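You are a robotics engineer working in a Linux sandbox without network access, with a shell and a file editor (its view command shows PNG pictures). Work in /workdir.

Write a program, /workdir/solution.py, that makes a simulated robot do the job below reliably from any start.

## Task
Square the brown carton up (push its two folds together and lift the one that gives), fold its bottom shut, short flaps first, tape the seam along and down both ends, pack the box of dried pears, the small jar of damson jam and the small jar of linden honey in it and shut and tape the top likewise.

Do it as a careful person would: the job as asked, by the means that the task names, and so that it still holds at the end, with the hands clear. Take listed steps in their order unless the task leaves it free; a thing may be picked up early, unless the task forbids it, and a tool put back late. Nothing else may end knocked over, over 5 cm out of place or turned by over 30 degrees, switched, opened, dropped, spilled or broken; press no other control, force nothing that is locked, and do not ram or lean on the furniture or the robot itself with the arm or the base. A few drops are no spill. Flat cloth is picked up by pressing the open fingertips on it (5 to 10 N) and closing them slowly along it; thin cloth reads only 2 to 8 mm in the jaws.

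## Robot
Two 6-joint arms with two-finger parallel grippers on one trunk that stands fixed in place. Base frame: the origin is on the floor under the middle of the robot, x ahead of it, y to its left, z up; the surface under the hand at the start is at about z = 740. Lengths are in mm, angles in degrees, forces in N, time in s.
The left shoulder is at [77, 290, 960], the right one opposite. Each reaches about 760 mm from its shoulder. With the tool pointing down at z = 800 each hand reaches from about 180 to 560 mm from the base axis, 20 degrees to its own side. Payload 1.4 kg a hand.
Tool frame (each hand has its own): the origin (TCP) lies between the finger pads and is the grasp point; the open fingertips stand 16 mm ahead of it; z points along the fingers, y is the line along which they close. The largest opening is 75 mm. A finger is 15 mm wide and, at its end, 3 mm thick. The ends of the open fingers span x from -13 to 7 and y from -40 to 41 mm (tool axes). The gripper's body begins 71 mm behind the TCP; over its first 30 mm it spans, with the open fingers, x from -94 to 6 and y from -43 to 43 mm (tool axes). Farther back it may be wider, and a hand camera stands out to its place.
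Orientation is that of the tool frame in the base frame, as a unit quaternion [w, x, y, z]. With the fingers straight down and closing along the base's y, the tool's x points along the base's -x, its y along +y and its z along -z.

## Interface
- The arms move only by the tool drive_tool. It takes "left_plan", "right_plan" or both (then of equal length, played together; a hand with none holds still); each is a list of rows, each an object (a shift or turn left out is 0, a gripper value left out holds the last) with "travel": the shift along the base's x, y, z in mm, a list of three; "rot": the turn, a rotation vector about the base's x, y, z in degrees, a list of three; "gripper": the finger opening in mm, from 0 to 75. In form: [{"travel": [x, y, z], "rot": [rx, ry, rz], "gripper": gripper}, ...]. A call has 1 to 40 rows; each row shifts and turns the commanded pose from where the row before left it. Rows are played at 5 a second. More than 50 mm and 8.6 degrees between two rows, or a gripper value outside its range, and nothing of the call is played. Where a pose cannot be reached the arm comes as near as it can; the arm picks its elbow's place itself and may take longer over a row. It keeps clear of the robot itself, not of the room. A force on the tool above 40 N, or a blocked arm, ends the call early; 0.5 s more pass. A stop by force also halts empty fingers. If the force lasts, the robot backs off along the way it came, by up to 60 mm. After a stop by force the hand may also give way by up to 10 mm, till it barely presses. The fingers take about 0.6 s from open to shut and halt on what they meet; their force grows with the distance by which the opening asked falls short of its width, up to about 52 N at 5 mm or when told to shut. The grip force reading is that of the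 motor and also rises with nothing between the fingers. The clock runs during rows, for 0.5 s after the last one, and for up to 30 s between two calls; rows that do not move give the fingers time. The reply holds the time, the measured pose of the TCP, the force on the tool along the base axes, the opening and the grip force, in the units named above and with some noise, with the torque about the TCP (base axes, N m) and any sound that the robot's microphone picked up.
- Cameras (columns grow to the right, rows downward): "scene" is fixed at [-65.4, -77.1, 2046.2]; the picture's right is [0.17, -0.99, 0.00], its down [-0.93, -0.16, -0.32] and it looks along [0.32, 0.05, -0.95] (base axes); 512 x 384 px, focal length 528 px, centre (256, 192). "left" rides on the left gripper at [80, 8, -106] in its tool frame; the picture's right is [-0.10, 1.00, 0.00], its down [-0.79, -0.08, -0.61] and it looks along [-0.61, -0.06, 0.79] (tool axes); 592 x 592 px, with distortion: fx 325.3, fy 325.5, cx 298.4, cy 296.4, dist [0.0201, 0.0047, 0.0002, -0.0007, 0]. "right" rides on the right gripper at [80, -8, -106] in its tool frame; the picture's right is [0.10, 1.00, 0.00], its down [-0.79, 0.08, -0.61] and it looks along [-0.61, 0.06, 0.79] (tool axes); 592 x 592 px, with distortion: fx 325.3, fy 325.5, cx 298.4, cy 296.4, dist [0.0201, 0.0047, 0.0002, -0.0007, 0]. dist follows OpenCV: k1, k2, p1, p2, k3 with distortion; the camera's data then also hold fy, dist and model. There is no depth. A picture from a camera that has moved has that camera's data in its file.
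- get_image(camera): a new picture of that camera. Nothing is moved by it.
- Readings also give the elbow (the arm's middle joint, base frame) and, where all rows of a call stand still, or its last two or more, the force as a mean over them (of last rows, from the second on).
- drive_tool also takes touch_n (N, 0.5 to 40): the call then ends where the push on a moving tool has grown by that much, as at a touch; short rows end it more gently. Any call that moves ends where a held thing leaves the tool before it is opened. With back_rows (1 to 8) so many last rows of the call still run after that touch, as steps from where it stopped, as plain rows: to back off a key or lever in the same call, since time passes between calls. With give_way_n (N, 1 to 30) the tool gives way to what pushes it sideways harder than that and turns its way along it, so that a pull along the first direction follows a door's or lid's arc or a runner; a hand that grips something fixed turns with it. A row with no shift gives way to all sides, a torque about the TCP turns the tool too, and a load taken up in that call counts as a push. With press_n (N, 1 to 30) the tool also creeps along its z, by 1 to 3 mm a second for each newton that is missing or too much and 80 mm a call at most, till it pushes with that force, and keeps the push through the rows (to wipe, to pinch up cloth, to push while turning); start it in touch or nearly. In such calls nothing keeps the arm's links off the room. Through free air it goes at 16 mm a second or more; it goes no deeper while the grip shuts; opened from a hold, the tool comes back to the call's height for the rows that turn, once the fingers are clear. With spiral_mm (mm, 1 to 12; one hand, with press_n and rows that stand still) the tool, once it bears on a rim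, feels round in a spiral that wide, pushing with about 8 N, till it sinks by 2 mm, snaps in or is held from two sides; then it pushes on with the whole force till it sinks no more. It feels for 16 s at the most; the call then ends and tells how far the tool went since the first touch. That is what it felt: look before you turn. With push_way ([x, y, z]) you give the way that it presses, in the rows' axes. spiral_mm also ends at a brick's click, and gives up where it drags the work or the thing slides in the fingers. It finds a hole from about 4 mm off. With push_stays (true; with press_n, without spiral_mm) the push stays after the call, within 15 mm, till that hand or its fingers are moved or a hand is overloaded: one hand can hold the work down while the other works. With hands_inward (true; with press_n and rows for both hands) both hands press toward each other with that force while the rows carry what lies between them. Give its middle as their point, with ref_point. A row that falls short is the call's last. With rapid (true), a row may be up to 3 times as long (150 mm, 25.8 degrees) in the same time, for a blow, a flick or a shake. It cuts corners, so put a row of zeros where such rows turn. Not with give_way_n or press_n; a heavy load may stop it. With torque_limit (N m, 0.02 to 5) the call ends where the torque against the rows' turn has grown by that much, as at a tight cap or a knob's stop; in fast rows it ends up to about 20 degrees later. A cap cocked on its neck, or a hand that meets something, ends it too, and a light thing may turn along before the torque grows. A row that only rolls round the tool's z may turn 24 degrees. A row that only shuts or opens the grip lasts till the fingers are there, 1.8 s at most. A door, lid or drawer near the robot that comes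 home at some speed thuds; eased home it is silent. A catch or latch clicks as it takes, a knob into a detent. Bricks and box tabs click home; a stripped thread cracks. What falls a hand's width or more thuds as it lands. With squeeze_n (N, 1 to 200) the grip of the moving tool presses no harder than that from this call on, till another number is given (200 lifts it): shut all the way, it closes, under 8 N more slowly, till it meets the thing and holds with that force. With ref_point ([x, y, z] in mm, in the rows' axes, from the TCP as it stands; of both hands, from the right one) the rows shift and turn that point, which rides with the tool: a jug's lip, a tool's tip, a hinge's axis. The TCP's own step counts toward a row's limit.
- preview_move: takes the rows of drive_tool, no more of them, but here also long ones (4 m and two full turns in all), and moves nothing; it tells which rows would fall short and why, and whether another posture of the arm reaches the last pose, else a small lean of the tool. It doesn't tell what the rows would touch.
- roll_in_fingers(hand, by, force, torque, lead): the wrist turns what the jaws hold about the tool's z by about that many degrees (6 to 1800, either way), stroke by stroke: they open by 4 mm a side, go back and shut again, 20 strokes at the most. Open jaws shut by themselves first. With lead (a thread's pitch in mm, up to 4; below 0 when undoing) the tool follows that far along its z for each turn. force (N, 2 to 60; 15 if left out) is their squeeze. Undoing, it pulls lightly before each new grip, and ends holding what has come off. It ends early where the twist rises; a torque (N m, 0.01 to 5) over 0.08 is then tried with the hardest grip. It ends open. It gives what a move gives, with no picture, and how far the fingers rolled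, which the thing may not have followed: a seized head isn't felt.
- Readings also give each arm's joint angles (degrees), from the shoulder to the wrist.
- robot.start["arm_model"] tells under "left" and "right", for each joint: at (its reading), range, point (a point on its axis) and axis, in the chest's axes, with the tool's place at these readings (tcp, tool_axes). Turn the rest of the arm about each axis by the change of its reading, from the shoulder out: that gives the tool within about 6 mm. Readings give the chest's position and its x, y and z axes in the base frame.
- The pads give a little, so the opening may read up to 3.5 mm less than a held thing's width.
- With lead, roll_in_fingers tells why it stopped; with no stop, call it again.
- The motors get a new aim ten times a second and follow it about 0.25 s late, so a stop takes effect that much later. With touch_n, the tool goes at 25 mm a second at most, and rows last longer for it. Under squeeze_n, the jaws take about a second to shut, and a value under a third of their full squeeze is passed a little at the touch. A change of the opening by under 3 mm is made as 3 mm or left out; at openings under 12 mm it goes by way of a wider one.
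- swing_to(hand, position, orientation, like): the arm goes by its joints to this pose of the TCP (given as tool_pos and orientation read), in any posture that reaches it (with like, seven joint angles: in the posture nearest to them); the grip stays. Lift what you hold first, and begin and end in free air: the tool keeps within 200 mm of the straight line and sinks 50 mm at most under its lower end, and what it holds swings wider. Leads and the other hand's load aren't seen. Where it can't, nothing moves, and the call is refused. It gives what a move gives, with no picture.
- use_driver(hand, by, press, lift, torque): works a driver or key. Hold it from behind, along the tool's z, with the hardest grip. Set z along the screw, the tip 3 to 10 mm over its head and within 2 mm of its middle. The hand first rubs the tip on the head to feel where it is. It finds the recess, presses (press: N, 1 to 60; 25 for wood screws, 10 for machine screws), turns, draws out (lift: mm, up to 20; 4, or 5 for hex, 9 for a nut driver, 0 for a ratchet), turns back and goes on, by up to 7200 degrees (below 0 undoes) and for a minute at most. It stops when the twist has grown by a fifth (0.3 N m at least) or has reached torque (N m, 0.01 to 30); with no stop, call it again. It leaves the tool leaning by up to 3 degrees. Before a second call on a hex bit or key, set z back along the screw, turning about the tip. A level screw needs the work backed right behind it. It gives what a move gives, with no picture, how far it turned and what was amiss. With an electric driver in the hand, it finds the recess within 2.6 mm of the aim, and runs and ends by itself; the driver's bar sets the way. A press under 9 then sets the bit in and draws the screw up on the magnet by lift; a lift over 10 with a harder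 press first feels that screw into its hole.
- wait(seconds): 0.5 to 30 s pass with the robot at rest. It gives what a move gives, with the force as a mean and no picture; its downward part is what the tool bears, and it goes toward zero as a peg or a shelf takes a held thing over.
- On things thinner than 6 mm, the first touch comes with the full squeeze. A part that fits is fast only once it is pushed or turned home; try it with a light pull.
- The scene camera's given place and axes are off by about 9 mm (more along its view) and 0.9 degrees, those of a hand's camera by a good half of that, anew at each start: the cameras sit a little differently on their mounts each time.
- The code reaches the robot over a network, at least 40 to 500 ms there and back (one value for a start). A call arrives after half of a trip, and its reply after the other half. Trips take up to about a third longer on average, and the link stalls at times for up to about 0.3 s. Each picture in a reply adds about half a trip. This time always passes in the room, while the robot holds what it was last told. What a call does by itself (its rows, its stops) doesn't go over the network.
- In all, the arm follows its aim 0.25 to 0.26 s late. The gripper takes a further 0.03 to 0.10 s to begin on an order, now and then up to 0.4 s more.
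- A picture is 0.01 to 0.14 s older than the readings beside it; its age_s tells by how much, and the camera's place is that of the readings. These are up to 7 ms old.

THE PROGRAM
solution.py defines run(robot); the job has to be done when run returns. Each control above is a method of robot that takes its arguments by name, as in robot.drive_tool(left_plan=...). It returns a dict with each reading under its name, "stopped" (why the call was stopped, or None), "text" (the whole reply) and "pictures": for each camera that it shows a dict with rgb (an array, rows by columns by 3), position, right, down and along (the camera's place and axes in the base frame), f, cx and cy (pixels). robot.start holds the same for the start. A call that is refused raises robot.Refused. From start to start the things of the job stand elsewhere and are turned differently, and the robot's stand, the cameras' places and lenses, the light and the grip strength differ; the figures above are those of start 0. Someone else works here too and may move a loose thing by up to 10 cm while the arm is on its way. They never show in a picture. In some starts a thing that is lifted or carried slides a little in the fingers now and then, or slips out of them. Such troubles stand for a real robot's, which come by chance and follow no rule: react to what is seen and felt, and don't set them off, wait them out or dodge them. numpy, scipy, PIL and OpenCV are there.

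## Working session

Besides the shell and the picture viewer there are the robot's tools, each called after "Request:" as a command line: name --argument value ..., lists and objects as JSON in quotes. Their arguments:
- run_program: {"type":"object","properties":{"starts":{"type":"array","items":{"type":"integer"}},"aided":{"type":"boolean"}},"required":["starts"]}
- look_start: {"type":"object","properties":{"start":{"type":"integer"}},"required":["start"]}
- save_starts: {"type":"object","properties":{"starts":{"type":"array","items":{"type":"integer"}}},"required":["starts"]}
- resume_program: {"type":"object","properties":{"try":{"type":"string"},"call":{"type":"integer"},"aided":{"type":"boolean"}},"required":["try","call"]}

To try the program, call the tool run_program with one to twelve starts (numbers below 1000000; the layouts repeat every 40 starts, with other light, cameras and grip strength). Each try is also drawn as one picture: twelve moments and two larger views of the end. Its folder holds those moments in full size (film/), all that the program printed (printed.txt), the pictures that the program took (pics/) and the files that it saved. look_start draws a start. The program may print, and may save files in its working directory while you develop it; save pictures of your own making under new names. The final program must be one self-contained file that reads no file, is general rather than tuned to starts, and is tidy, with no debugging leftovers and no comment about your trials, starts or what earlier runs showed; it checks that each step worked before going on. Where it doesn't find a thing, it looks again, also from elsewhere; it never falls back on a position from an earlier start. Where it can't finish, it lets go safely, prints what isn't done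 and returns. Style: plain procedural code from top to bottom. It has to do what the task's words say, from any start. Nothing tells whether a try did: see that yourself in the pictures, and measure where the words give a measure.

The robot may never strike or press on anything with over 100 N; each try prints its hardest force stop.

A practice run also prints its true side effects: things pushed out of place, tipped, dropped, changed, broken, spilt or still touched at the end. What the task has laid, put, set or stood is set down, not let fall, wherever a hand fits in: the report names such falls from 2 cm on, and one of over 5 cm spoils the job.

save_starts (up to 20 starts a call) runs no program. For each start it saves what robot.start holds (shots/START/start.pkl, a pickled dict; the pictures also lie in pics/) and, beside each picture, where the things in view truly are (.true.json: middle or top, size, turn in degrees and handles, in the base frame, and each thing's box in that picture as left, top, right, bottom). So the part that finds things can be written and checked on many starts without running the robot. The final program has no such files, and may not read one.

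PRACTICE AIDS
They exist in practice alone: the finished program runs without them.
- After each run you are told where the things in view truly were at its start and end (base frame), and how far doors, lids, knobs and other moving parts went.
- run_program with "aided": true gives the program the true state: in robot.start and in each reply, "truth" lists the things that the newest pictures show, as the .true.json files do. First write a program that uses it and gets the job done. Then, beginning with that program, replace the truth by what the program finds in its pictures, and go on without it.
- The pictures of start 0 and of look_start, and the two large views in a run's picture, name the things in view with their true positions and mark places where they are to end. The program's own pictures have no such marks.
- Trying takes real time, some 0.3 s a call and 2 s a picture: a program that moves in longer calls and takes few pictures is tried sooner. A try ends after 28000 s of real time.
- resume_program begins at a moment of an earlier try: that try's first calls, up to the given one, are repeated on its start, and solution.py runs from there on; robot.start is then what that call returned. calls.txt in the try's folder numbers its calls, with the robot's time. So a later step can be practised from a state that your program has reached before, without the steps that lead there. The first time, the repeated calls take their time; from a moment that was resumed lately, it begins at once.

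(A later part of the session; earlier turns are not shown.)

```bash
cd /workdir && ls && wc -l dev/*.py && cat mk.sh
```

```text
dev
mk.sh
o.sh
pics
runs
shots
solution.py
start0
sv.sh
tmp
zv.sh
  289 dev/a.py
  137 dev/b.py
  227 dev/c.py
  388 dev/d.py
   69 dev/dbg.py
   32 dev/dry.py
   40 dev/geo.py
   64 dev/kin.py
  143 dev/move.py
   16 dev/x.py
   25 dev/x0.py
   19 dev/x1.py
   17 dev/x2.py
 1466 total
cd /workdir; cat $(ls dev/[abcd].py) dev/dbg.py "$@" > solution.py; [ -n "$NODRY" ] && python3 -m py_compile solution.py || python3 dev/dry.py
```

```bash
cd /workdir && cat dev/a.py
```

```text
"""Square up a flat carton, shut and tape its bottom, pack three things in it, shut and tape its top."""
import itertools
import re

import cv2
import numpy as np
from scipy.optimize import least_squares
from scipy.spatial.transform import Rotation

X, Y, UP = np.eye(3)
TABLE = 740.0
SIDE = {"left": 1.0, "right": -1.0}
TIP = 16 * UP                                        # the fingertips, in tool axes
JOINT_LOW = np.array([-148.0, -88, 20, -88, 2, -118])
JOINT_HIGH = np.array([173.0, 118, 175, 88, 178, 118])
LAG = np.array([0.37, 0.95, 1.0, 0.92, 0.92, 0.85])  # degrees by which friction holds a motor back
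PLAY = np.array([0.19, 0.03, 0, 0.03, 0.1, 0.09])    # degrees by which a joint trails its motor
SOFT = np.array([0.72, 0.72, 0.72, 5.7, 5.7, 5.7])   # degrees that a motor gives for each N m
SAG = np.array([0.05, 0.05, 0.05, 0.38, 0.54, 0.3])  # degrees that a joint bends behind its motor for each N m
ARM = {hand: {"zero": np.zeros(6), "shift": np.zeros(3), "mount": np.zeros(6), "bias": np.zeros(6),
              "way": np.zeros(6), "load": (0, np.zeros(3))} for hand in SIDE}


class Trouble(Exception):
    """A step did not work."""


# ---------------------------------------------------------------- geometry

def vec(*values):
    return np.array(values, float)


def length(v):
    return float(np.linalg.norm(v))


def unit(v):
    return np.asarray(v, float) / length(v)


def wrap(angle, period=360):
    return (angle + period / 2) % period - period / 2


def bearing(v):
    return float(np.degrees(np.arctan2(v[1], v[0])))


def twist(degrees):
    """The rotation matrix of a rotation vector."""
    return cv2.Rodrigues(np.radians(degrees))[0]


def turn(axis, degrees):
    return twist(unit(axis) * degrees)


def turn_between(start, end):
    return Rotation.from_matrix(end @ start.T).as_rotvec(degrees=True)


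def tool(heading, dip, roll=0):
    """Tool axes whose fingers point along a heading and dip below the level; without roll the camera is below."""
    return turn(UP, heading) @ turn(Y, dip) @ turn(X, roll) @ turn(Y, 90)


def frame(z, x):
    """Tool axes with z as given and x as near as possible to the given x."""
    z = unit(z)
    x = unit(x - z * (x @ z))
    return np.column_stack([x, np.cross(z, x), z])


def block(xs, ys, zs):
    return np.array(list(itertools.product(xs, ys, zs)), float)


def drum(radius, low, high):
    return np.array([(radius * np.cos(a), radius * np.sin(a), z) for a in np.arange(20) * np.pi / 10 for z in (low, high)])


# ---------------------------------------------------------------- the arms

def joints_for(hand, p, R):
    """Joint angles for a tool pose; the elbow's falls below its range where the pose is too far."""
    s = SIDE[hand]
    w = p - R @ vec(44, 0, 166.25) - vec(60, 300 * s, 960)
    local = turn(UP, -bearing(w)) @ R
    yaw = np.degrees(np.arcsin(np.clip(local[1, 2], -1, 1)))
    pitch = np.arctan2(-local[2, 2], local[0, 2])
    r = np.hypot(w[0], w[1]) - 20 - 74 * np.cos(pitch)
    h = w[2] + 74 * np.sin(pitch)
    d = np.hypot(r, h)
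    elbow = np.arccos(np.clip((d * d - 264 ** 2 - 252.24 ** 2) / (2 * 264 * 252.24), -1, 1))
    q2 = 90 - np.degrees(np.arctan2(h, r) + np.arctan2(252.24 * np.sin(elbow), 264 + 252.24 * np.cos(elbow)))
    q3 = np.degrees(elbow) + 13.76
    y = turn(UP, -yaw) @ turn(Y, -np.degrees(pitch)) @ local[:, 1]
    return vec(-s * bearing(w), q2, q3 - max(0.0, d - 516.24), np.degrees(pitch) - q2 - q3 + 90, 90 + s * yaw,
               -s * bearing(y[1:]))


def links(hand, q):
    """At these joint angles: a point on each joint's axis and the TCP, the joints' axes, the tool's axes."""
    s = SIDE[hand]
    base = turn(UP, -s * q[0])
    upper = base @ turn(Y, q[1])
    fore = upper @ turn(Y, q[2] - 90)
    wrist = fore @ turn(Y, q[3])
    R = wrist @ tool(s * (q[4] - 90), 0, -s * q[5])
    points = np.cumsum([vec(60, 300 * s, 960), 20 * base @ X, 264 * upper @ UP, fore @ vec(245, 0, 60), 74 * wrist @ X,
                        60 * R @ UP, R @ vec(44, 0, 106.25)], axis=0)
    return points, np.array([-s * UP, base @ Y, base @ Y, base @ Y, s * wrist @ UP, -s * R @ UP]), R


def pose_for(hand, q):
    points, _, R = links(hand, q)
    return points[-1], R


def give(hand, q, w=None):
    """How far each joint lies off its motor, and each motor off its command, under weight, load and push."""
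    points, axes, R = links(hand, q)
    weight, middle = ARM[hand]["load"]

    def torque(point, force):
        return np.cross(axes, point - points[:6]) @ force / 1000

    own = sum(torque((points[i] + points[i + 1]) / 2, -n * UP) * (np.arange(6) <= i)
              for i, n in enumerate((0, 13, 9, 6, 4, 5)))
    outer = torque(points[-1] + R @ middle, -weight * UP)
    if w:
        outer = outer + torque(points[-1] + R @ w["spot"], -w["push"])
    slack = vec(0, 0.29, 0, 0, 0, 0) * np.tanh(own + outer)
    return ARM[hand]["zero"] + SAG * (own + outer) + slack, SOFT * outer


def true_pose(hand, q):
    p, R = pose_for(hand, q)
    return p + ARM[hand]["shift"], R


def joints(hand, w):
    return joints_for(hand, w["p"] - ARM[hand]["shift"], w["R"])


def margin(hand, *waypoints):
    """How many degrees the joints stay within their ranges at these waypoints."""
    q = np.array([joints(hand, w) for w in waypoints]) - ARM[hand]["zero"]
    return min((q - JOINT_LOW).min(), (JOINT_HIGH - q).min())


def note(reply):
    """Take in the readings of a reply."""
    for hand, arm in ARM.items():
        read = Rotation.from_quat(np.roll(reply[hand + "_orientation"], -1)).as_matrix()
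        arm["read"] = (vec(*reply[hand + "_tool_pos"]), read)
        arm["motors"] = np.delete(vec(*reply[hand + "_joint angles"]), 2)
        arm["q"] = arm["motors"] + give(hand, arm["motors"], arm.get("goal"))[0] - PLAY * arm["way"]
        arm["p"], arm["R"] = true_pose(hand, arm["q"])
        arm["gap"] = reply[hand + "_opening"]
        arm["force"] = vec(*reply[hand + "_wrist_force"])


def where(hand, spot=TIP):
    return ARM[hand]["p"] + ARM[hand]["R"] @ spot


def start_afresh(hand):
    """Go on from where the hand is, as the robot does after a stop."""
    arm = ARM[hand]
    arm.update(aim=arm["read"], goal=at(where(hand), arm["R"]), way=np.zeros(6))


def at(point, R, grip=None, push=(0, 0, 0), spot=TIP):
    """A waypoint: the tool's point `spot` is at `point` and exerts the force `push`."""
    spot = np.asarray(spot, float)
    return {"p": point - R @ spot, "R": R, "grip": grip, "push": np.asarray(push, float), "spot": spot}


def moved(w, shift=(0, 0, 0), grip=None, push=(0, 0, 0)):
    return dict(w, p=w["p"] + shift, grip=grip, push=np.asarray(push, float))


def between(a, b, t):
    spot = b["spot"]
    return at((1 - t) * (a["p"] + a["R"] @ spot) + t * (b["p"] + b["R"] @ spot),
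              twist(t * turn_between(a["R"], b["R"])) @ a["R"], b["grip"], (1 - t) * a["push"] + t * b["push"], spot)


def swing(hand, w, start=None):
    """Waypoints that lead to w with all joints turning evenly."""
    a, b = joints(hand, start or ARM[hand]["goal"]), joints(hand, w)
    n = int(np.abs(b - a).max() / 15) + 1
    return [at(*true_pose(hand, a + (b - a) * i / n), w["grip"], spot=(0, 0, 0)) for i in range(1, n)] + [w]


def play(robot, aims):
    """Drive through the commands (place, axes, opening) of one or both hands; gives the replies' text."""
    done, count, text = 0, len(next(iter(aims.values()))), ""
    while done < count:
        plans, sources = {hand: [] for hand in aims}, []
        while done < count:
            shifts = {hand: aims[hand][done][0] - ARM[hand]["aim"][0] for hand in aims}
            turns = {hand: turn_between(ARM[hand]["aim"][1], aims[hand][done][1]) for hand in aims}
            n = 1 + int(max(max(length(shifts[hand]) / 49, length(turns[hand]) / 8.5) for hand in aims))
            if len(sources) + n > 40:
                break
            for hand in aims:
                p, R, opening = aims[hand][done]
                row = {"travel": (shifts[hand] / n).tolist(), "rot": (turns[hand] / n).tolist()}
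                plans[hand] += [row if opening is None else dict(row, gripper=float(opening))] * n
                ARM[hand]["aim"] = (p, R)
            sources += [done] * n
            done += 1
        reply = robot.drive_tool(**{hand + "_plan": rows for hand, rows in plans.items()})
        note(reply)
        text += reply["text"]
        if reply["stopped"]:
            let_go = re.search(r"row (\d+).*left the tool", reply["stopped"])
            for hand in aims:
                start_afresh(hand)
            if not let_go:
                raise Trouble("a move was stopped (%s)" % reply["stopped"])
            done = sources[min(int(let_go.group(1)), len(sources)) - 1]
    return text


def command(hand, q, w, way):
    """The pose to ask for so that the soft joints, turning this way, come to q."""
    bend, yielding = give(hand, q, w)
    led = q - bend - yielding + (LAG + PLAY) * way + ARM[hand]["bias"]
    return pose_for(hand, np.clip(led, JOINT_LOW + 1, JOINT_HIGH - 1)) + (w["grip"],)


def go(robot, left=None, right=None, speed=150, spin=35, exact=False):
    """Play the waypoints of one or both hands. With `exact`, in free air, take out the error at the end."""
    paths = {hand: [w] if isinstance(w, dict) else list(w) for hand, w in (("left", left), ("right", right)) if w}
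    count = max(len(path) for path in paths.values()) + (2 if exact else 0)
    paths = {hand: [ARM[hand]["goal"]] + path + path[-1:] * (count - len(path)) for hand, path in paths.items()}
    aims, ways = {hand: [] for hand in paths}, {hand: ARM[hand]["way"] for hand in paths}
    last = {hand: joints(hand, path[0]) for hand, path in paths.items()}
    for k in range(count):
        n = max(max(length(b["p"] - a["p"]) * 5 / speed, length(turn_between(a["R"], b["R"])) * 5 / spin,
                    length(b["push"] - a["push"]) / 2) for a, b in (path[k:k + 2] for path in paths.values()))
        n = int(n + 0.999) or 1
        for (hand, path), i in itertools.product(paths.items(), range(n)):
            w = between(path[k], path[k + 1], (i + 1) / n)
            q = joints(hand, w)
            if margin(hand, w) < -5:
                raise Trouble("the %s hand cannot reach %s" % (hand, w["p"].round()))
            ways[hand] = np.clip(ways[hand] + (q - last[hand]) / 0.15, -1, 1)
            aims[hand].append(command(hand, q, w, ways[hand]))
            last[hand] = q
    state = {hand: {"goal": dict(path[-1], grip=None), "way": ways[hand]} for hand, path in paths.items()}
    for hand in paths:
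        ARM[hand].update(state[hand])
    text = play(robot, aims)
    for hand in paths:
        ARM[hand].update(state[hand])
    if exact:
        settle(robot, last)
    return text


def settle(robot, goals):
    """Lead on the joints that stopped short of their goals, and lead back those that ran past them."""
    for _ in range(3):
        aims = {}
        for hand, q in goals.items():
            arm = ARM[hand]
            goal, short = arm["goal"], np.clip(q - arm["q"], -1.5, 1.5)
            if length(goal["p"] + goal["R"] @ goal["spot"] - where(hand, goal["spot"])) > 2.5:
                back = (short * arm["way"] <= 0) & (np.abs(short) > 0.2)
                arm["way"] = np.where(back, 0.5 * np.sign(short), arm["way"])
                arm["bias"] = np.clip(arm["bias"] + np.where(back, 0.4, 0.7) * short, -1.5, 1.5)
                aims[hand] = [command(hand, q, goal, arm["way"])] * 3
        if aims:
            play(robot, aims)


def grip(robot, hand, opening, squeeze=200):
    """Move the fingers alone; gives the opening that they come to."""
    note(robot.drive_tool(**{hand + "_plan": [{"gripper": float(opening)}] * 4}, squeeze_n=squeeze))
    return ARM[hand]["gap"]


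def pause(robot, seconds):
    note(robot.wait(seconds=seconds))
```

```bash
cd /workdir && cat dev/d.py dev/x.py
```

```text
# ---------------------------------------------------------------- looking round

SURVEY = [((300, 150, 985), (-15, 85, 0)), ((430, 190, 930), (0, 75, 25)), ((400, 150, 890), (-20, 40, 0)),
          ((450, 230, 960), (-45, 45, -90)), ((330, 200, 920), (-50, 55, -40)), ((440, 400, 970), (-55, 60, -20)),
          ((400, 300, 900), (-30, 35, 55)), ((330, 370, 990), (0, 83, 0))]
HEAVE = 4 * UP                                       # a light push, in N


def outward(hand, point):
    """The level way from a hand's shoulder to a point."""
    return vec(point[0] - 60, point[1] - 300 * SIDE[hand], 0)


def first_fit(hand, options, need=6):
    """The first of some lists of waypoints that the hand reaches with room to spare, else the best of them."""
    best = None
    for option in options:
        spare = margin(hand, *option)
        if spare > need:
            return option
        if best is None or spare > best[0]:
            best = (spare, option)
    if best is None or best[0] < -3:
        raise Trouble("the %s hand finds no way to its work" % hand)
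    return best[1]


def raised(hand, w, height, grip=None):
    """The waypoint lifted to a height, and leaned back as far as the arm needs for that."""
    point = w["p"] + w["R"] @ w["spot"]
    across = np.cross(UP, outward(hand, point))
    return first_fit(hand, ([at(vec(*point[:2], height), turn(across, -lean) @ w["R"], grip, spot=w["spot"])]
                            for lean in range(0, 70, 5)))[0]


def over_to(hand, w, height):
    """Waypoints that go up to a height, across, and down to w."""
    now = ARM[hand]["goal"]
    now = at(now["p"] + now["R"] @ TIP, now["R"])
    up = raised(hand, now, max(height, (now["p"] + now["R"] @ TIP)[2]))
    above = raised(hand, w, max(height, (w["p"] + w["R"] @ w["spot"])[2]), w["grip"])
    return [up] + swing(hand, above, up) + [w]


def travel(robot, height=TABLE + 220, exact=True, **goals):
    go(robot, **{hand: over_to(hand, w, height) for hand, w in goals.items()}, speed=220, spin=42, exact=exact)


def resting(hand):
    return at(vec(300, 340 * SIDE[hand], TABLE + 240), tool(5 * SIDE[hand], 70))


def viewing(hand, target, distance, dip, aside=0):
    """A waypoint from which the hand's camera sees a target clear of the fingers."""
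    heading = bearing(outward(hand, target)) + aside
    return first_fit(hand, ([at(target, tool(heading, d), 75, spot=vec(80, 0, -106) + far * vec(-0.27, 0, 0.96))]
                            for d, far in itertools.product(dip + vec(0, -8, 8, -16, 16, -24, 24, -32), (distance, distance + 50))))[0]


def look(robot, target, distance, dip, hands=("left", "right"), aside=0, height=TABLE + 220):
    travel(robot, height, False, **{hand: viewing(hand, target, distance, dip, aside * SIDE[hand]) for hand in hands})
    pause(robot, 0.7)
    return [take(robot, hand) for hand in hands]


def look_round(robot, swerve=0):
    """Pictures of the whole table from many postures of both arms."""
    views = []
    travel(robot, exact=False, **{hand: resting(hand) for hand in ARM})
    for point, (heading, dip, roll) in SURVEY:
        go(robot, **{hand: swing(hand, at(vec(1, s, 1) * point, tool(heading * s + swerve, dip, roll * s), 0))
                     for hand, s in SIDE.items()}, speed=240, spin=42)
        pause(robot, 0.7)
        views += [take(robot, hand) for hand in ARM]
    return views


def footprint(name, pose):
    """Discs (x, y, radius) that cover a thing on the table."""
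    discs = {"gun": [(-130, -18, 28), (-80, -18, 28), (-30, -20, 35), (38, 8, 56), (120, -35, 45)],
             "box of dried pears": [(-30, 0, 30), (0, 0, 27), (30, 0, 30)]}.get(name, [(0, 0, 27)])
    return np.array([(*spot_of(pose, (x, y, 0))[:2], radius) for x, y, radius in discs])


def room_round(discs, but=None):
    """The least gap between some discs and the loose things that are known to be on the table."""
    others = np.vstack([footprint(name, ROOM[name]) for name in (*GOODS, "gun") if name != but and ROOM.get(name) is not None]
                       + [(0, 0, 0)])
    return (np.linalg.norm(discs[:, None, :2] - others[:, :2], axis=2) - discs[:, None, 2] - others[:, 2]).min()


def hand_room(w, but=None):
    """The least gap between the low parts of a hand at a waypoint and the loose things."""
    points = np.vstack(placed(gripper_solids(w["grip"] or 0) + [BOOM], w["p"], w["R"]))
    low = points[points[:, 2] < max(TABLE + 82, points[:, 2].min() + 1)]
    return room_round(low * vec(1, 1, 0) + 4 * UP, but)


def touch_table(robot, views):
    """Put both hands' fingertips lightly on bare spots of the table; gives the joint angles there."""
    bare = cv2.erode(np.uint8(plan_view(views, "table", TABLE) > 0), np.ones((13, 13), np.uint8)) > 0
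    goals, touches = {}, {}
    for hand, s in SIDE.items():
        spots = sorted(table_grid(TABLE)[::4, ::4][bare[::4, ::4]], key=lambda p: length(p - vec(400, 200 * s, TABLE)))
        options = ([at(p, tool(bearing(outward(hand, p)), 90), 0)] for p in spots if p[1] * s > 60 and inside_table(p, 25))
        goals[hand] = first_fit(hand, (option for option in options if hand_room(option[0]) > 20))[0]
    travel(robot, TABLE + 130, **{hand: moved(w, 20 * UP, 0) for hand, w in goals.items()})
    for depth in (0, 5, 10, 15, 20):
        if len(touches) < 2:
            go(robot, **{hand: moved(w, -depth * UP, push=-HEAVE) for hand, w in goals.items() if hand not in touches}, speed=30)
            pause(robot, 0.5)
            touches.update({hand: arm["q"] - arm["zero"] for hand, arm in ARM.items() if where(hand)[2] > TABLE - depth - 1})
    go(robot, **{hand: moved(w, 130 * UP) for hand, w in goals.items()})
    return list(touches.items())


def find_all(views, points):
    find_edges(views, points)
    ROOM["gun"], ROOM["flat"] = find_gun(views), find_flat(views)
    if ROOM["gun"] is None or ROOM["flat"] is None:
        return False
    ROOM.update({name: find_good(views, name) for name in GOODS})
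    return all(ROOM[name] is not None for name in GOODS)


def recalibrate(robot, views, pairs, touches=()):
    points = calibrate(views, pairs, touches)
    if points is None:
        set_errors(np.zeros(30))
    pause(robot, 0.5)
    for hand, arm in ARM.items():
        arm["goal"] = at(where(hand), arm["R"])
    for view in views:
        view["place"], view["axes"] = camera_pose(view)
    return points is not None and find_all(views, points)


def survey(robot):
    """Learn the arms' errors, and find the table, the carton, the things to be packed and the tape gun."""
    views = []
    for swerve in (0, -15, 15):
        views = views[-16:] + look_round(robot, swerve)
        balance(views)
        pairs = matches(views)
        if recalibrate(robot, views, pairs) and recalibrate(robot, views, pairs, touch_table(robot, views)):
            ROOM["home"] = ROOM["gun"]
            ROOM["work"] = min(max(425, ROOM["near"] + 115), ROOM["back"] - 165)
            return
    raise Trouble("the carton, the tape gun or a thing to be packed was not found")


# ---------------------------------------------------------------- picking and putting

def find(views, name, allowed=None):
    return find_gun(views) if name == "gun" else find_good(views, name, allowed)


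def seek(robot, name):
    """Look for a thing that is not where it was, first round that place and then all over the table."""
    seen = find(look(robot, spot_of(ROOM[name]), 380, 70, ("right" if name == "gun" else "left",)), name)
    for target in (vec(400, 200, TABLE), vec(550, 50, TABLE), vec(330, -50, TABLE), vec(450, -350, TABLE)):
        if seen is None:
            seen = find(look(robot, target, 420, 70), name)
    if seen is None:
        raise Trouble("the %s was not found again" % name)
    ROOM[name] = seen


def backed(w, distance, grip=None):
    return moved(w, -distance * w["R"] @ UP, grip)


def grasp_at(pose, point, R, pad):
    """A grasp that puts the tool's point `pad` on a point of a thing; the waypoint's spot is the thing's foot."""
    return at(spot_of(pose), R, 75, spot=pad + R.T @ (spot_of(pose) - spot_of(pose, point)))


def carried(grasp, pose, goal, lift=0, grip=None):
    """The waypoint that puts a thing, taken at a pose with this grasp, at another pose."""
    return at(spot_of(goal, lift * UP), turn(UP, goal[2] - pose[2]) @ grasp["R"], grip, spot=grasp["spot"])


def choose_grasp(hand, name, grasps):
    """The first grasp that the hand can reach clear of other things, or None."""
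    for w in grasps:
        if margin(hand, w, backed(w, 60), moved(w, 25 * UP)) > 5 and min(hand_room(x, name) for x in (w, backed(w, 60, 75))) > 3:
            return w
    return None


def pick(robot, hand, name, grasps, width, squeeze):
    """Take hold of a thing after a last look at it; gives the grasp, or None if none is within reach."""
    for _ in range(7):
        planned = choose_grasp(hand, name, grasps(ROOM[name]))
        if planned is None:
            return None
        travel(robot, ROOM.get("clear", TABLE + 130), **{hand: backed(planned, 60, 75)})
        seen = find([take(robot, hand)], name, near(ROOM[name], 130))
        if seen is None:
            seek(robot, name)
            continue
        ROOM[name] = seen
        w = min(grasps(seen), key=lambda w: length(turn_between(w["R"], planned["R"])) + length(w["p"] - planned["p"]))
        if length(w["p"] - planned["p"]) > 12 or length(turn_between(w["R"], planned["R"])) > 8:
            continue
        go(robot, **{hand: backed(w, 30, 75)}, speed=80, exact=True)
        go(robot, **{hand: w}, speed=50, exact=True)
        if abs(grip(robot, hand, 0, squeeze) - width) < 5:
            return w
        grip(robot, hand, 75)
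        go(robot, **{hand: backed(w, 60)}, speed=80)
    raise Trouble("the %s could not be taken hold of" % name)


def let_go(robot, hand, opening):
    w = ARM[hand]["goal"]
    ARM[hand]["load"] = (0, TIP)
    go(robot, **{hand: moved(w)})
    grip(robot, hand, opening)
    go(robot, **{hand: backed(w, 50)}, speed=70)


def loose_grasps(name, pose):
    """Ways to take one of the goods with the left hand, the steepest first."""
    ahead = bearing(outward("left", pose))
    if GOODS[name][1] is LID:
        return [grasp_at(pose, 66 * UP, tool(ahead + aside, dip), vec(-1, 0, 5))
                for dip in range(90, 25, -8) for aside in (0, 30, -30, 60, -60)]
    return [grasp_at(pose, 47 * UP, tool(pose[2] + end, dip), vec(0, 0, 0)) for dip in range(90, 45, -8) for end in (0, 180)]


def parked(name, pose):
    """Whether a thing is out of the way of the work, and near enough to be taken from straight above."""
    discs = footprint(name, pose)
    return (discs[:, 1] - discs[:, 2]).min() > 230 and 230 < length(outward("left", pose)) < 455 and room_round(discs, name) > 18


def ways_to_park(name, grasp):
    """Waypoints that take a held thing to free places at the left, with those places."""
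    pose = ROOM[name]
    spots = sorted(block(range(290, 510, 12), range(270, 410, 12), (0,)), key=lambda p: length(p[:2] - (320, 320)))
    for gap, (x, y, _), aside in itertools.product((45, 26), spots, (0, 30, -30, 60, -60)):
        goal = vec(x, y, pose[2] + bearing(outward("left", (x, y))) - bearing(outward("left", pose)) + aside)
        discs = footprint(name, goal)
        if all(parked(name, goal + d) for d in block((-6, 6), (-8,), (0,))) and inside_table(discs, 38).all() and room_round(discs, name) > gap:
            course = np.linspace(pose, goal, 15)
            low = min(min(room_round(footprint(name, p), name), hand_room(carried(grasp, pose, p, 15, 46), name)) for p in course) > 20
            path = [carried(grasp, pose, p, 25 if low else 95) for p in course[::7]] + [carried(grasp, pose, goal, 12)]
            if min(hand_room(backed(carried(grasp, pose, goal), d, 65), name) for d in (0, 50)) > 8:
                yield path


def pull_nearer(robot, name):
    """Draw the box toward the left shoulder with a fingertip on its top."""
    seek(robot, name)
    pose = ROOM[name]
    ahead = bearing(outward("left", pose))
    top = spot_of(pose, 60 * UP) + 10 * unit(outward("left", pose))

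    def options():
        for far, aside, dip, roll in itertools.product((110, 60), (0, -25, 25, -50, 50), range(70, 20, -7), (-90, 90)):
            pull = -far * turn(UP, ahead + aside) @ X
            path = [at(top + shift, tool(ahead, dip, roll), 0) for shift in (15 * UP, 0 * UP, pull)]
            if min(room_round(footprint(name, pose + t * pull), name) for t in (0.3, 0.6, 1)) > 12 and min(hand_room(w, name) for w in path) > 8:
                yield path

    above, on, end = first_fit("left", options())
    travel(robot, ROOM.get("clear", TABLE + 130), left=above)
    go(robot, left=[moved(on, push=-HEAVE), moved(end, push=-HEAVE), end, moved(end, 40 * UP)], speed=45)
    ROOM[name] = pose + end["p"] - on["p"]
    seek(robot, name)


def park(robot, name):
    """Move one of the goods to the left, out of the way."""
    for _ in range(7):
        if parked(name, ROOM[name]):
            return
        grasp = pick(robot, "left", name, lambda pose: loose_grasps(name, pose), 44, 25 if GOODS[name][1] is LID else 12)
        if grasp is None:
            if GOODS[name][1] is LID:
                break
            pull_nearer(robot, name)
            continue
        path = first_fit("left", ways_to_park(name, grasp), 4)
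        ARM["left"]["load"] = (1.3, grasp["spot"])
        go(robot, left=path, speed=100, exact=True)
        go(robot, left=moved(path[-1], -14 * UP), speed=30)
        let_go(robot, "left", 68)
        foot = path[-1]["p"] + path[-1]["R"] @ grasp["spot"]
        ROOM[name] = vec(*foot[:2], ROOM[name][2])
        seen = find([take(robot, "left")], name, near(foot, 60))
        if seen is None:
            seek(robot, name)
        else:
            ROOM[name] = seen
    raise Trouble("the %s could not be moved out of the way" % name)


# ---------------------------------------------------------------- squaring the carton up

def look_flat(robot):
    for aside in (0, 25, -25):
        seen = find_flat(look(robot, spot_of(ROOM["flat"]), 380, 66, aside=aside, height=TABLE + 130))
        if seen is not None:
            ROOM["flat"] = seen
            return seen
    raise Trouble("the flat carton was not found again")


def lay_out(robot):
    """Slide the flat carton under two fingertips until it lies between the arms; gives its lowest wall's pose."""
    goal = vec(min(max(400, ROOM["near"] + 65), ROOM["back"] - 140), -85, -90)
    for _ in range(6):
        pose = look_flat(robot)
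        error = vec(*(goal - pose)[:2], wrap(goal[2] - pose[2]))
        if length(error[:2]) < 12 and abs(error[2]) < 4:
            return vec(*spot_of(pose, -70 * X)[:2], pose[2])
        step = np.clip(error[2], -50, 50)
        course = np.linspace(pose, (*goal[:2], pose[2] + step), 7)
        for p in course[1:]:
            p[0] -= max(0, np.vstack(on_table(FLAT, p))[:, 0].max() - ROOM["back"] + 15)
        arm_of = (115 * turn(UP, -pose[2] - step / 2) @ Y).clip((-115, -95, 0), (115, 95, 0))
        paths = {hand: first_fit(hand, ([at(spot_of(p, s * arm_of + 9 * UP), tool(p[2] - pose[2] - step / 2 - s * inward, dip), 0, -HEAVE)
                                         for p in course] for dip in range(74, 25, -8) for inward in (35, 55)))
                 for hand, s in SIDE.items()}
        travel(robot, TABLE + 130, **{hand: moved(path[0], 20 * UP, 0) for hand, path in paths.items()})
        go(robot, **{hand: path + [moved(path[-1]), moved(path[-1], 30 * UP)] for hand, path in paths.items()}, speed=55, spin=15)
    raise Trouble("the flat carton could not be slid into place")


def fold_hands(pose, angle, force, holder="left", away=0, up=0):
    """One fingertip at the tube's fold on the table, the other at the fold across from it, lifted by an angle."""
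    a = turn(UP, pose[2]) @ X * SIDE[holder]
    far = turn(UP, pose[2]) @ Y
    low = spot_of(pose) - 103 * a + 2 * UP
    high = spot_of(pose) + 100 * a + 2 * UP + 142 * (a * np.cos(np.radians(angle)) + UP * np.sin(np.radians(angle)))
    slope, lean = np.interp(angle, (60, 110), (1, 0.65)), np.interp(angle, (20, 100), (0, 0.2))
    return {holder: at(low - away * a + up * UP, frame(a - slope * UP, -far), 0, force * a - UP * (up == 0)),
            "right" if holder == "left" else "left":
                at(high + away * a + up * UP, frame(0.18 * a - UP + lean * far, -far), 0, force * unit(low - high))}


def both(robot, *steps, **how):
    return go(robot, **{hand: [step[hand] for step in steps] for hand in ARM}, **how)


def square_up(robot):
    """Push the flat carton's folds together and lift one, on past square, so that it springs back to square."""
    pose, corner, beyond, hardest = lay_out(robot), 2, 134, 24
    for _ in range(7):
        holder, start = ("left", corner) if corner < 90 else ("right", 180 - corner)
        travel(robot, TABLE + (130 if corner < 10 else 200), **fold_hands(pose, start - 2, 0, holder, 18, 12))
        both(robot, fold_hands(pose, start - 2, 0, holder, 12), fold_hands(pose, start - 2, 0, holder), speed=30)
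        if corner < 20:
            both(robot, *[fold_hands(pose, angle, force) for angle, force in
                          ((0, 6), (6, 6), (7, hardest), (7, hardest), (7, hardest), (12, 0.8 * hardest), (20, 12), (30, 7), (42, 4))], speed=30)
        apart = length(where("left") - where("right"))
        print('apart',apart,st('left'),st('right'),tr())
        if apart > 332:
            hardest = min(hardest + 3, 30)
            both(robot, fold_hands(pose, 3, 4), fold_hands(pose, 0, 0), fold_hands(pose, 0, 0, away=20, up=5), speed=40)
        else:
            angles = np.linspace(max(start, 50), beyond, 8)
            both(robot, *[fold_hands(pose, angle, 2, holder) for angle in angles], speed=45)
            pause(robot, 5)
            print('over',st('left'),st('right'),tr())
            both(robot, *[fold_hands(pose, angle, 0, holder) for angle in np.linspace(beyond, 78, 5)],
                 fold_hands(pose, 78, 0, holder, 35, 10), speed=45)
        pose, corner = look_lying(robot, pose)
        print('corner',pose,corner,tr())
        if abs(corner - 90) < 6:
            return pose
        if corner < 20:
            ROOM["flat"] = vec(*spot_of(pose, 70 * X)[:2], pose[2])
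            pose = lay_out(robot)
        beyond = min(beyond + 90 - corner, 145) if 60 < corner < 90 else 134
    raise Trouble("the carton could not be squared up")


def look_lying(robot, guess):
    for aside in (0, 20, -20):
        seen = find_lying(look(robot, spot_of(guess, 50 * UP), 400, 55, aside=aside), guess, (85, 10))
        if seen:
            return seen
    raise Trouble("the carton was not found again")
def cmp():
    tp=lambda n:vec(*TR[n]['centre'][:2],TR[n]['yaw'])
    c=tp('brown carton');c[:2]=spot_of(c,70*X)[:2]
    print('err flat',ROOM['flat']-c,'gun',ROOM['gun']-tp('red tape gun'),*[(ROOM[n]-tp(n if 'box' in n else 'small '+n))[:2] for n in GOODS])
def main(robot):
    if DRY:
        for h in ('left','right'):
            pose=vec(410,-15,-90);travel(robot,**fold_hands(pose,0 if h=='left' else 70,0,h,18,12));both(robot,*[fold_hands(pose,a,2,h) for a in range(0 if h=='left' else 70,146,5)])
            look(robot,spot_of(pose,50*UP),400,55);look(robot,spot_of(pose),380,66)
        return
    survey(robot)
    for h in ARM: print(h,ARM[h]['zero'],ARM[h]['shift'],ARM[h]['mount'])
    print({k:round(ROOM[k]) for k in('near','left','right','back','work')});cmp();mark(robot,'s')
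    for name in sorted(GOODS,key=lambda n:length(outward('left',ROOM[n]))): park(robot,name);print(robot.n,name,ROOM[name])
    cmp();mark(robot,'p')
    pose=square_up(robot);mark(robot,'q',pose=pose)
```

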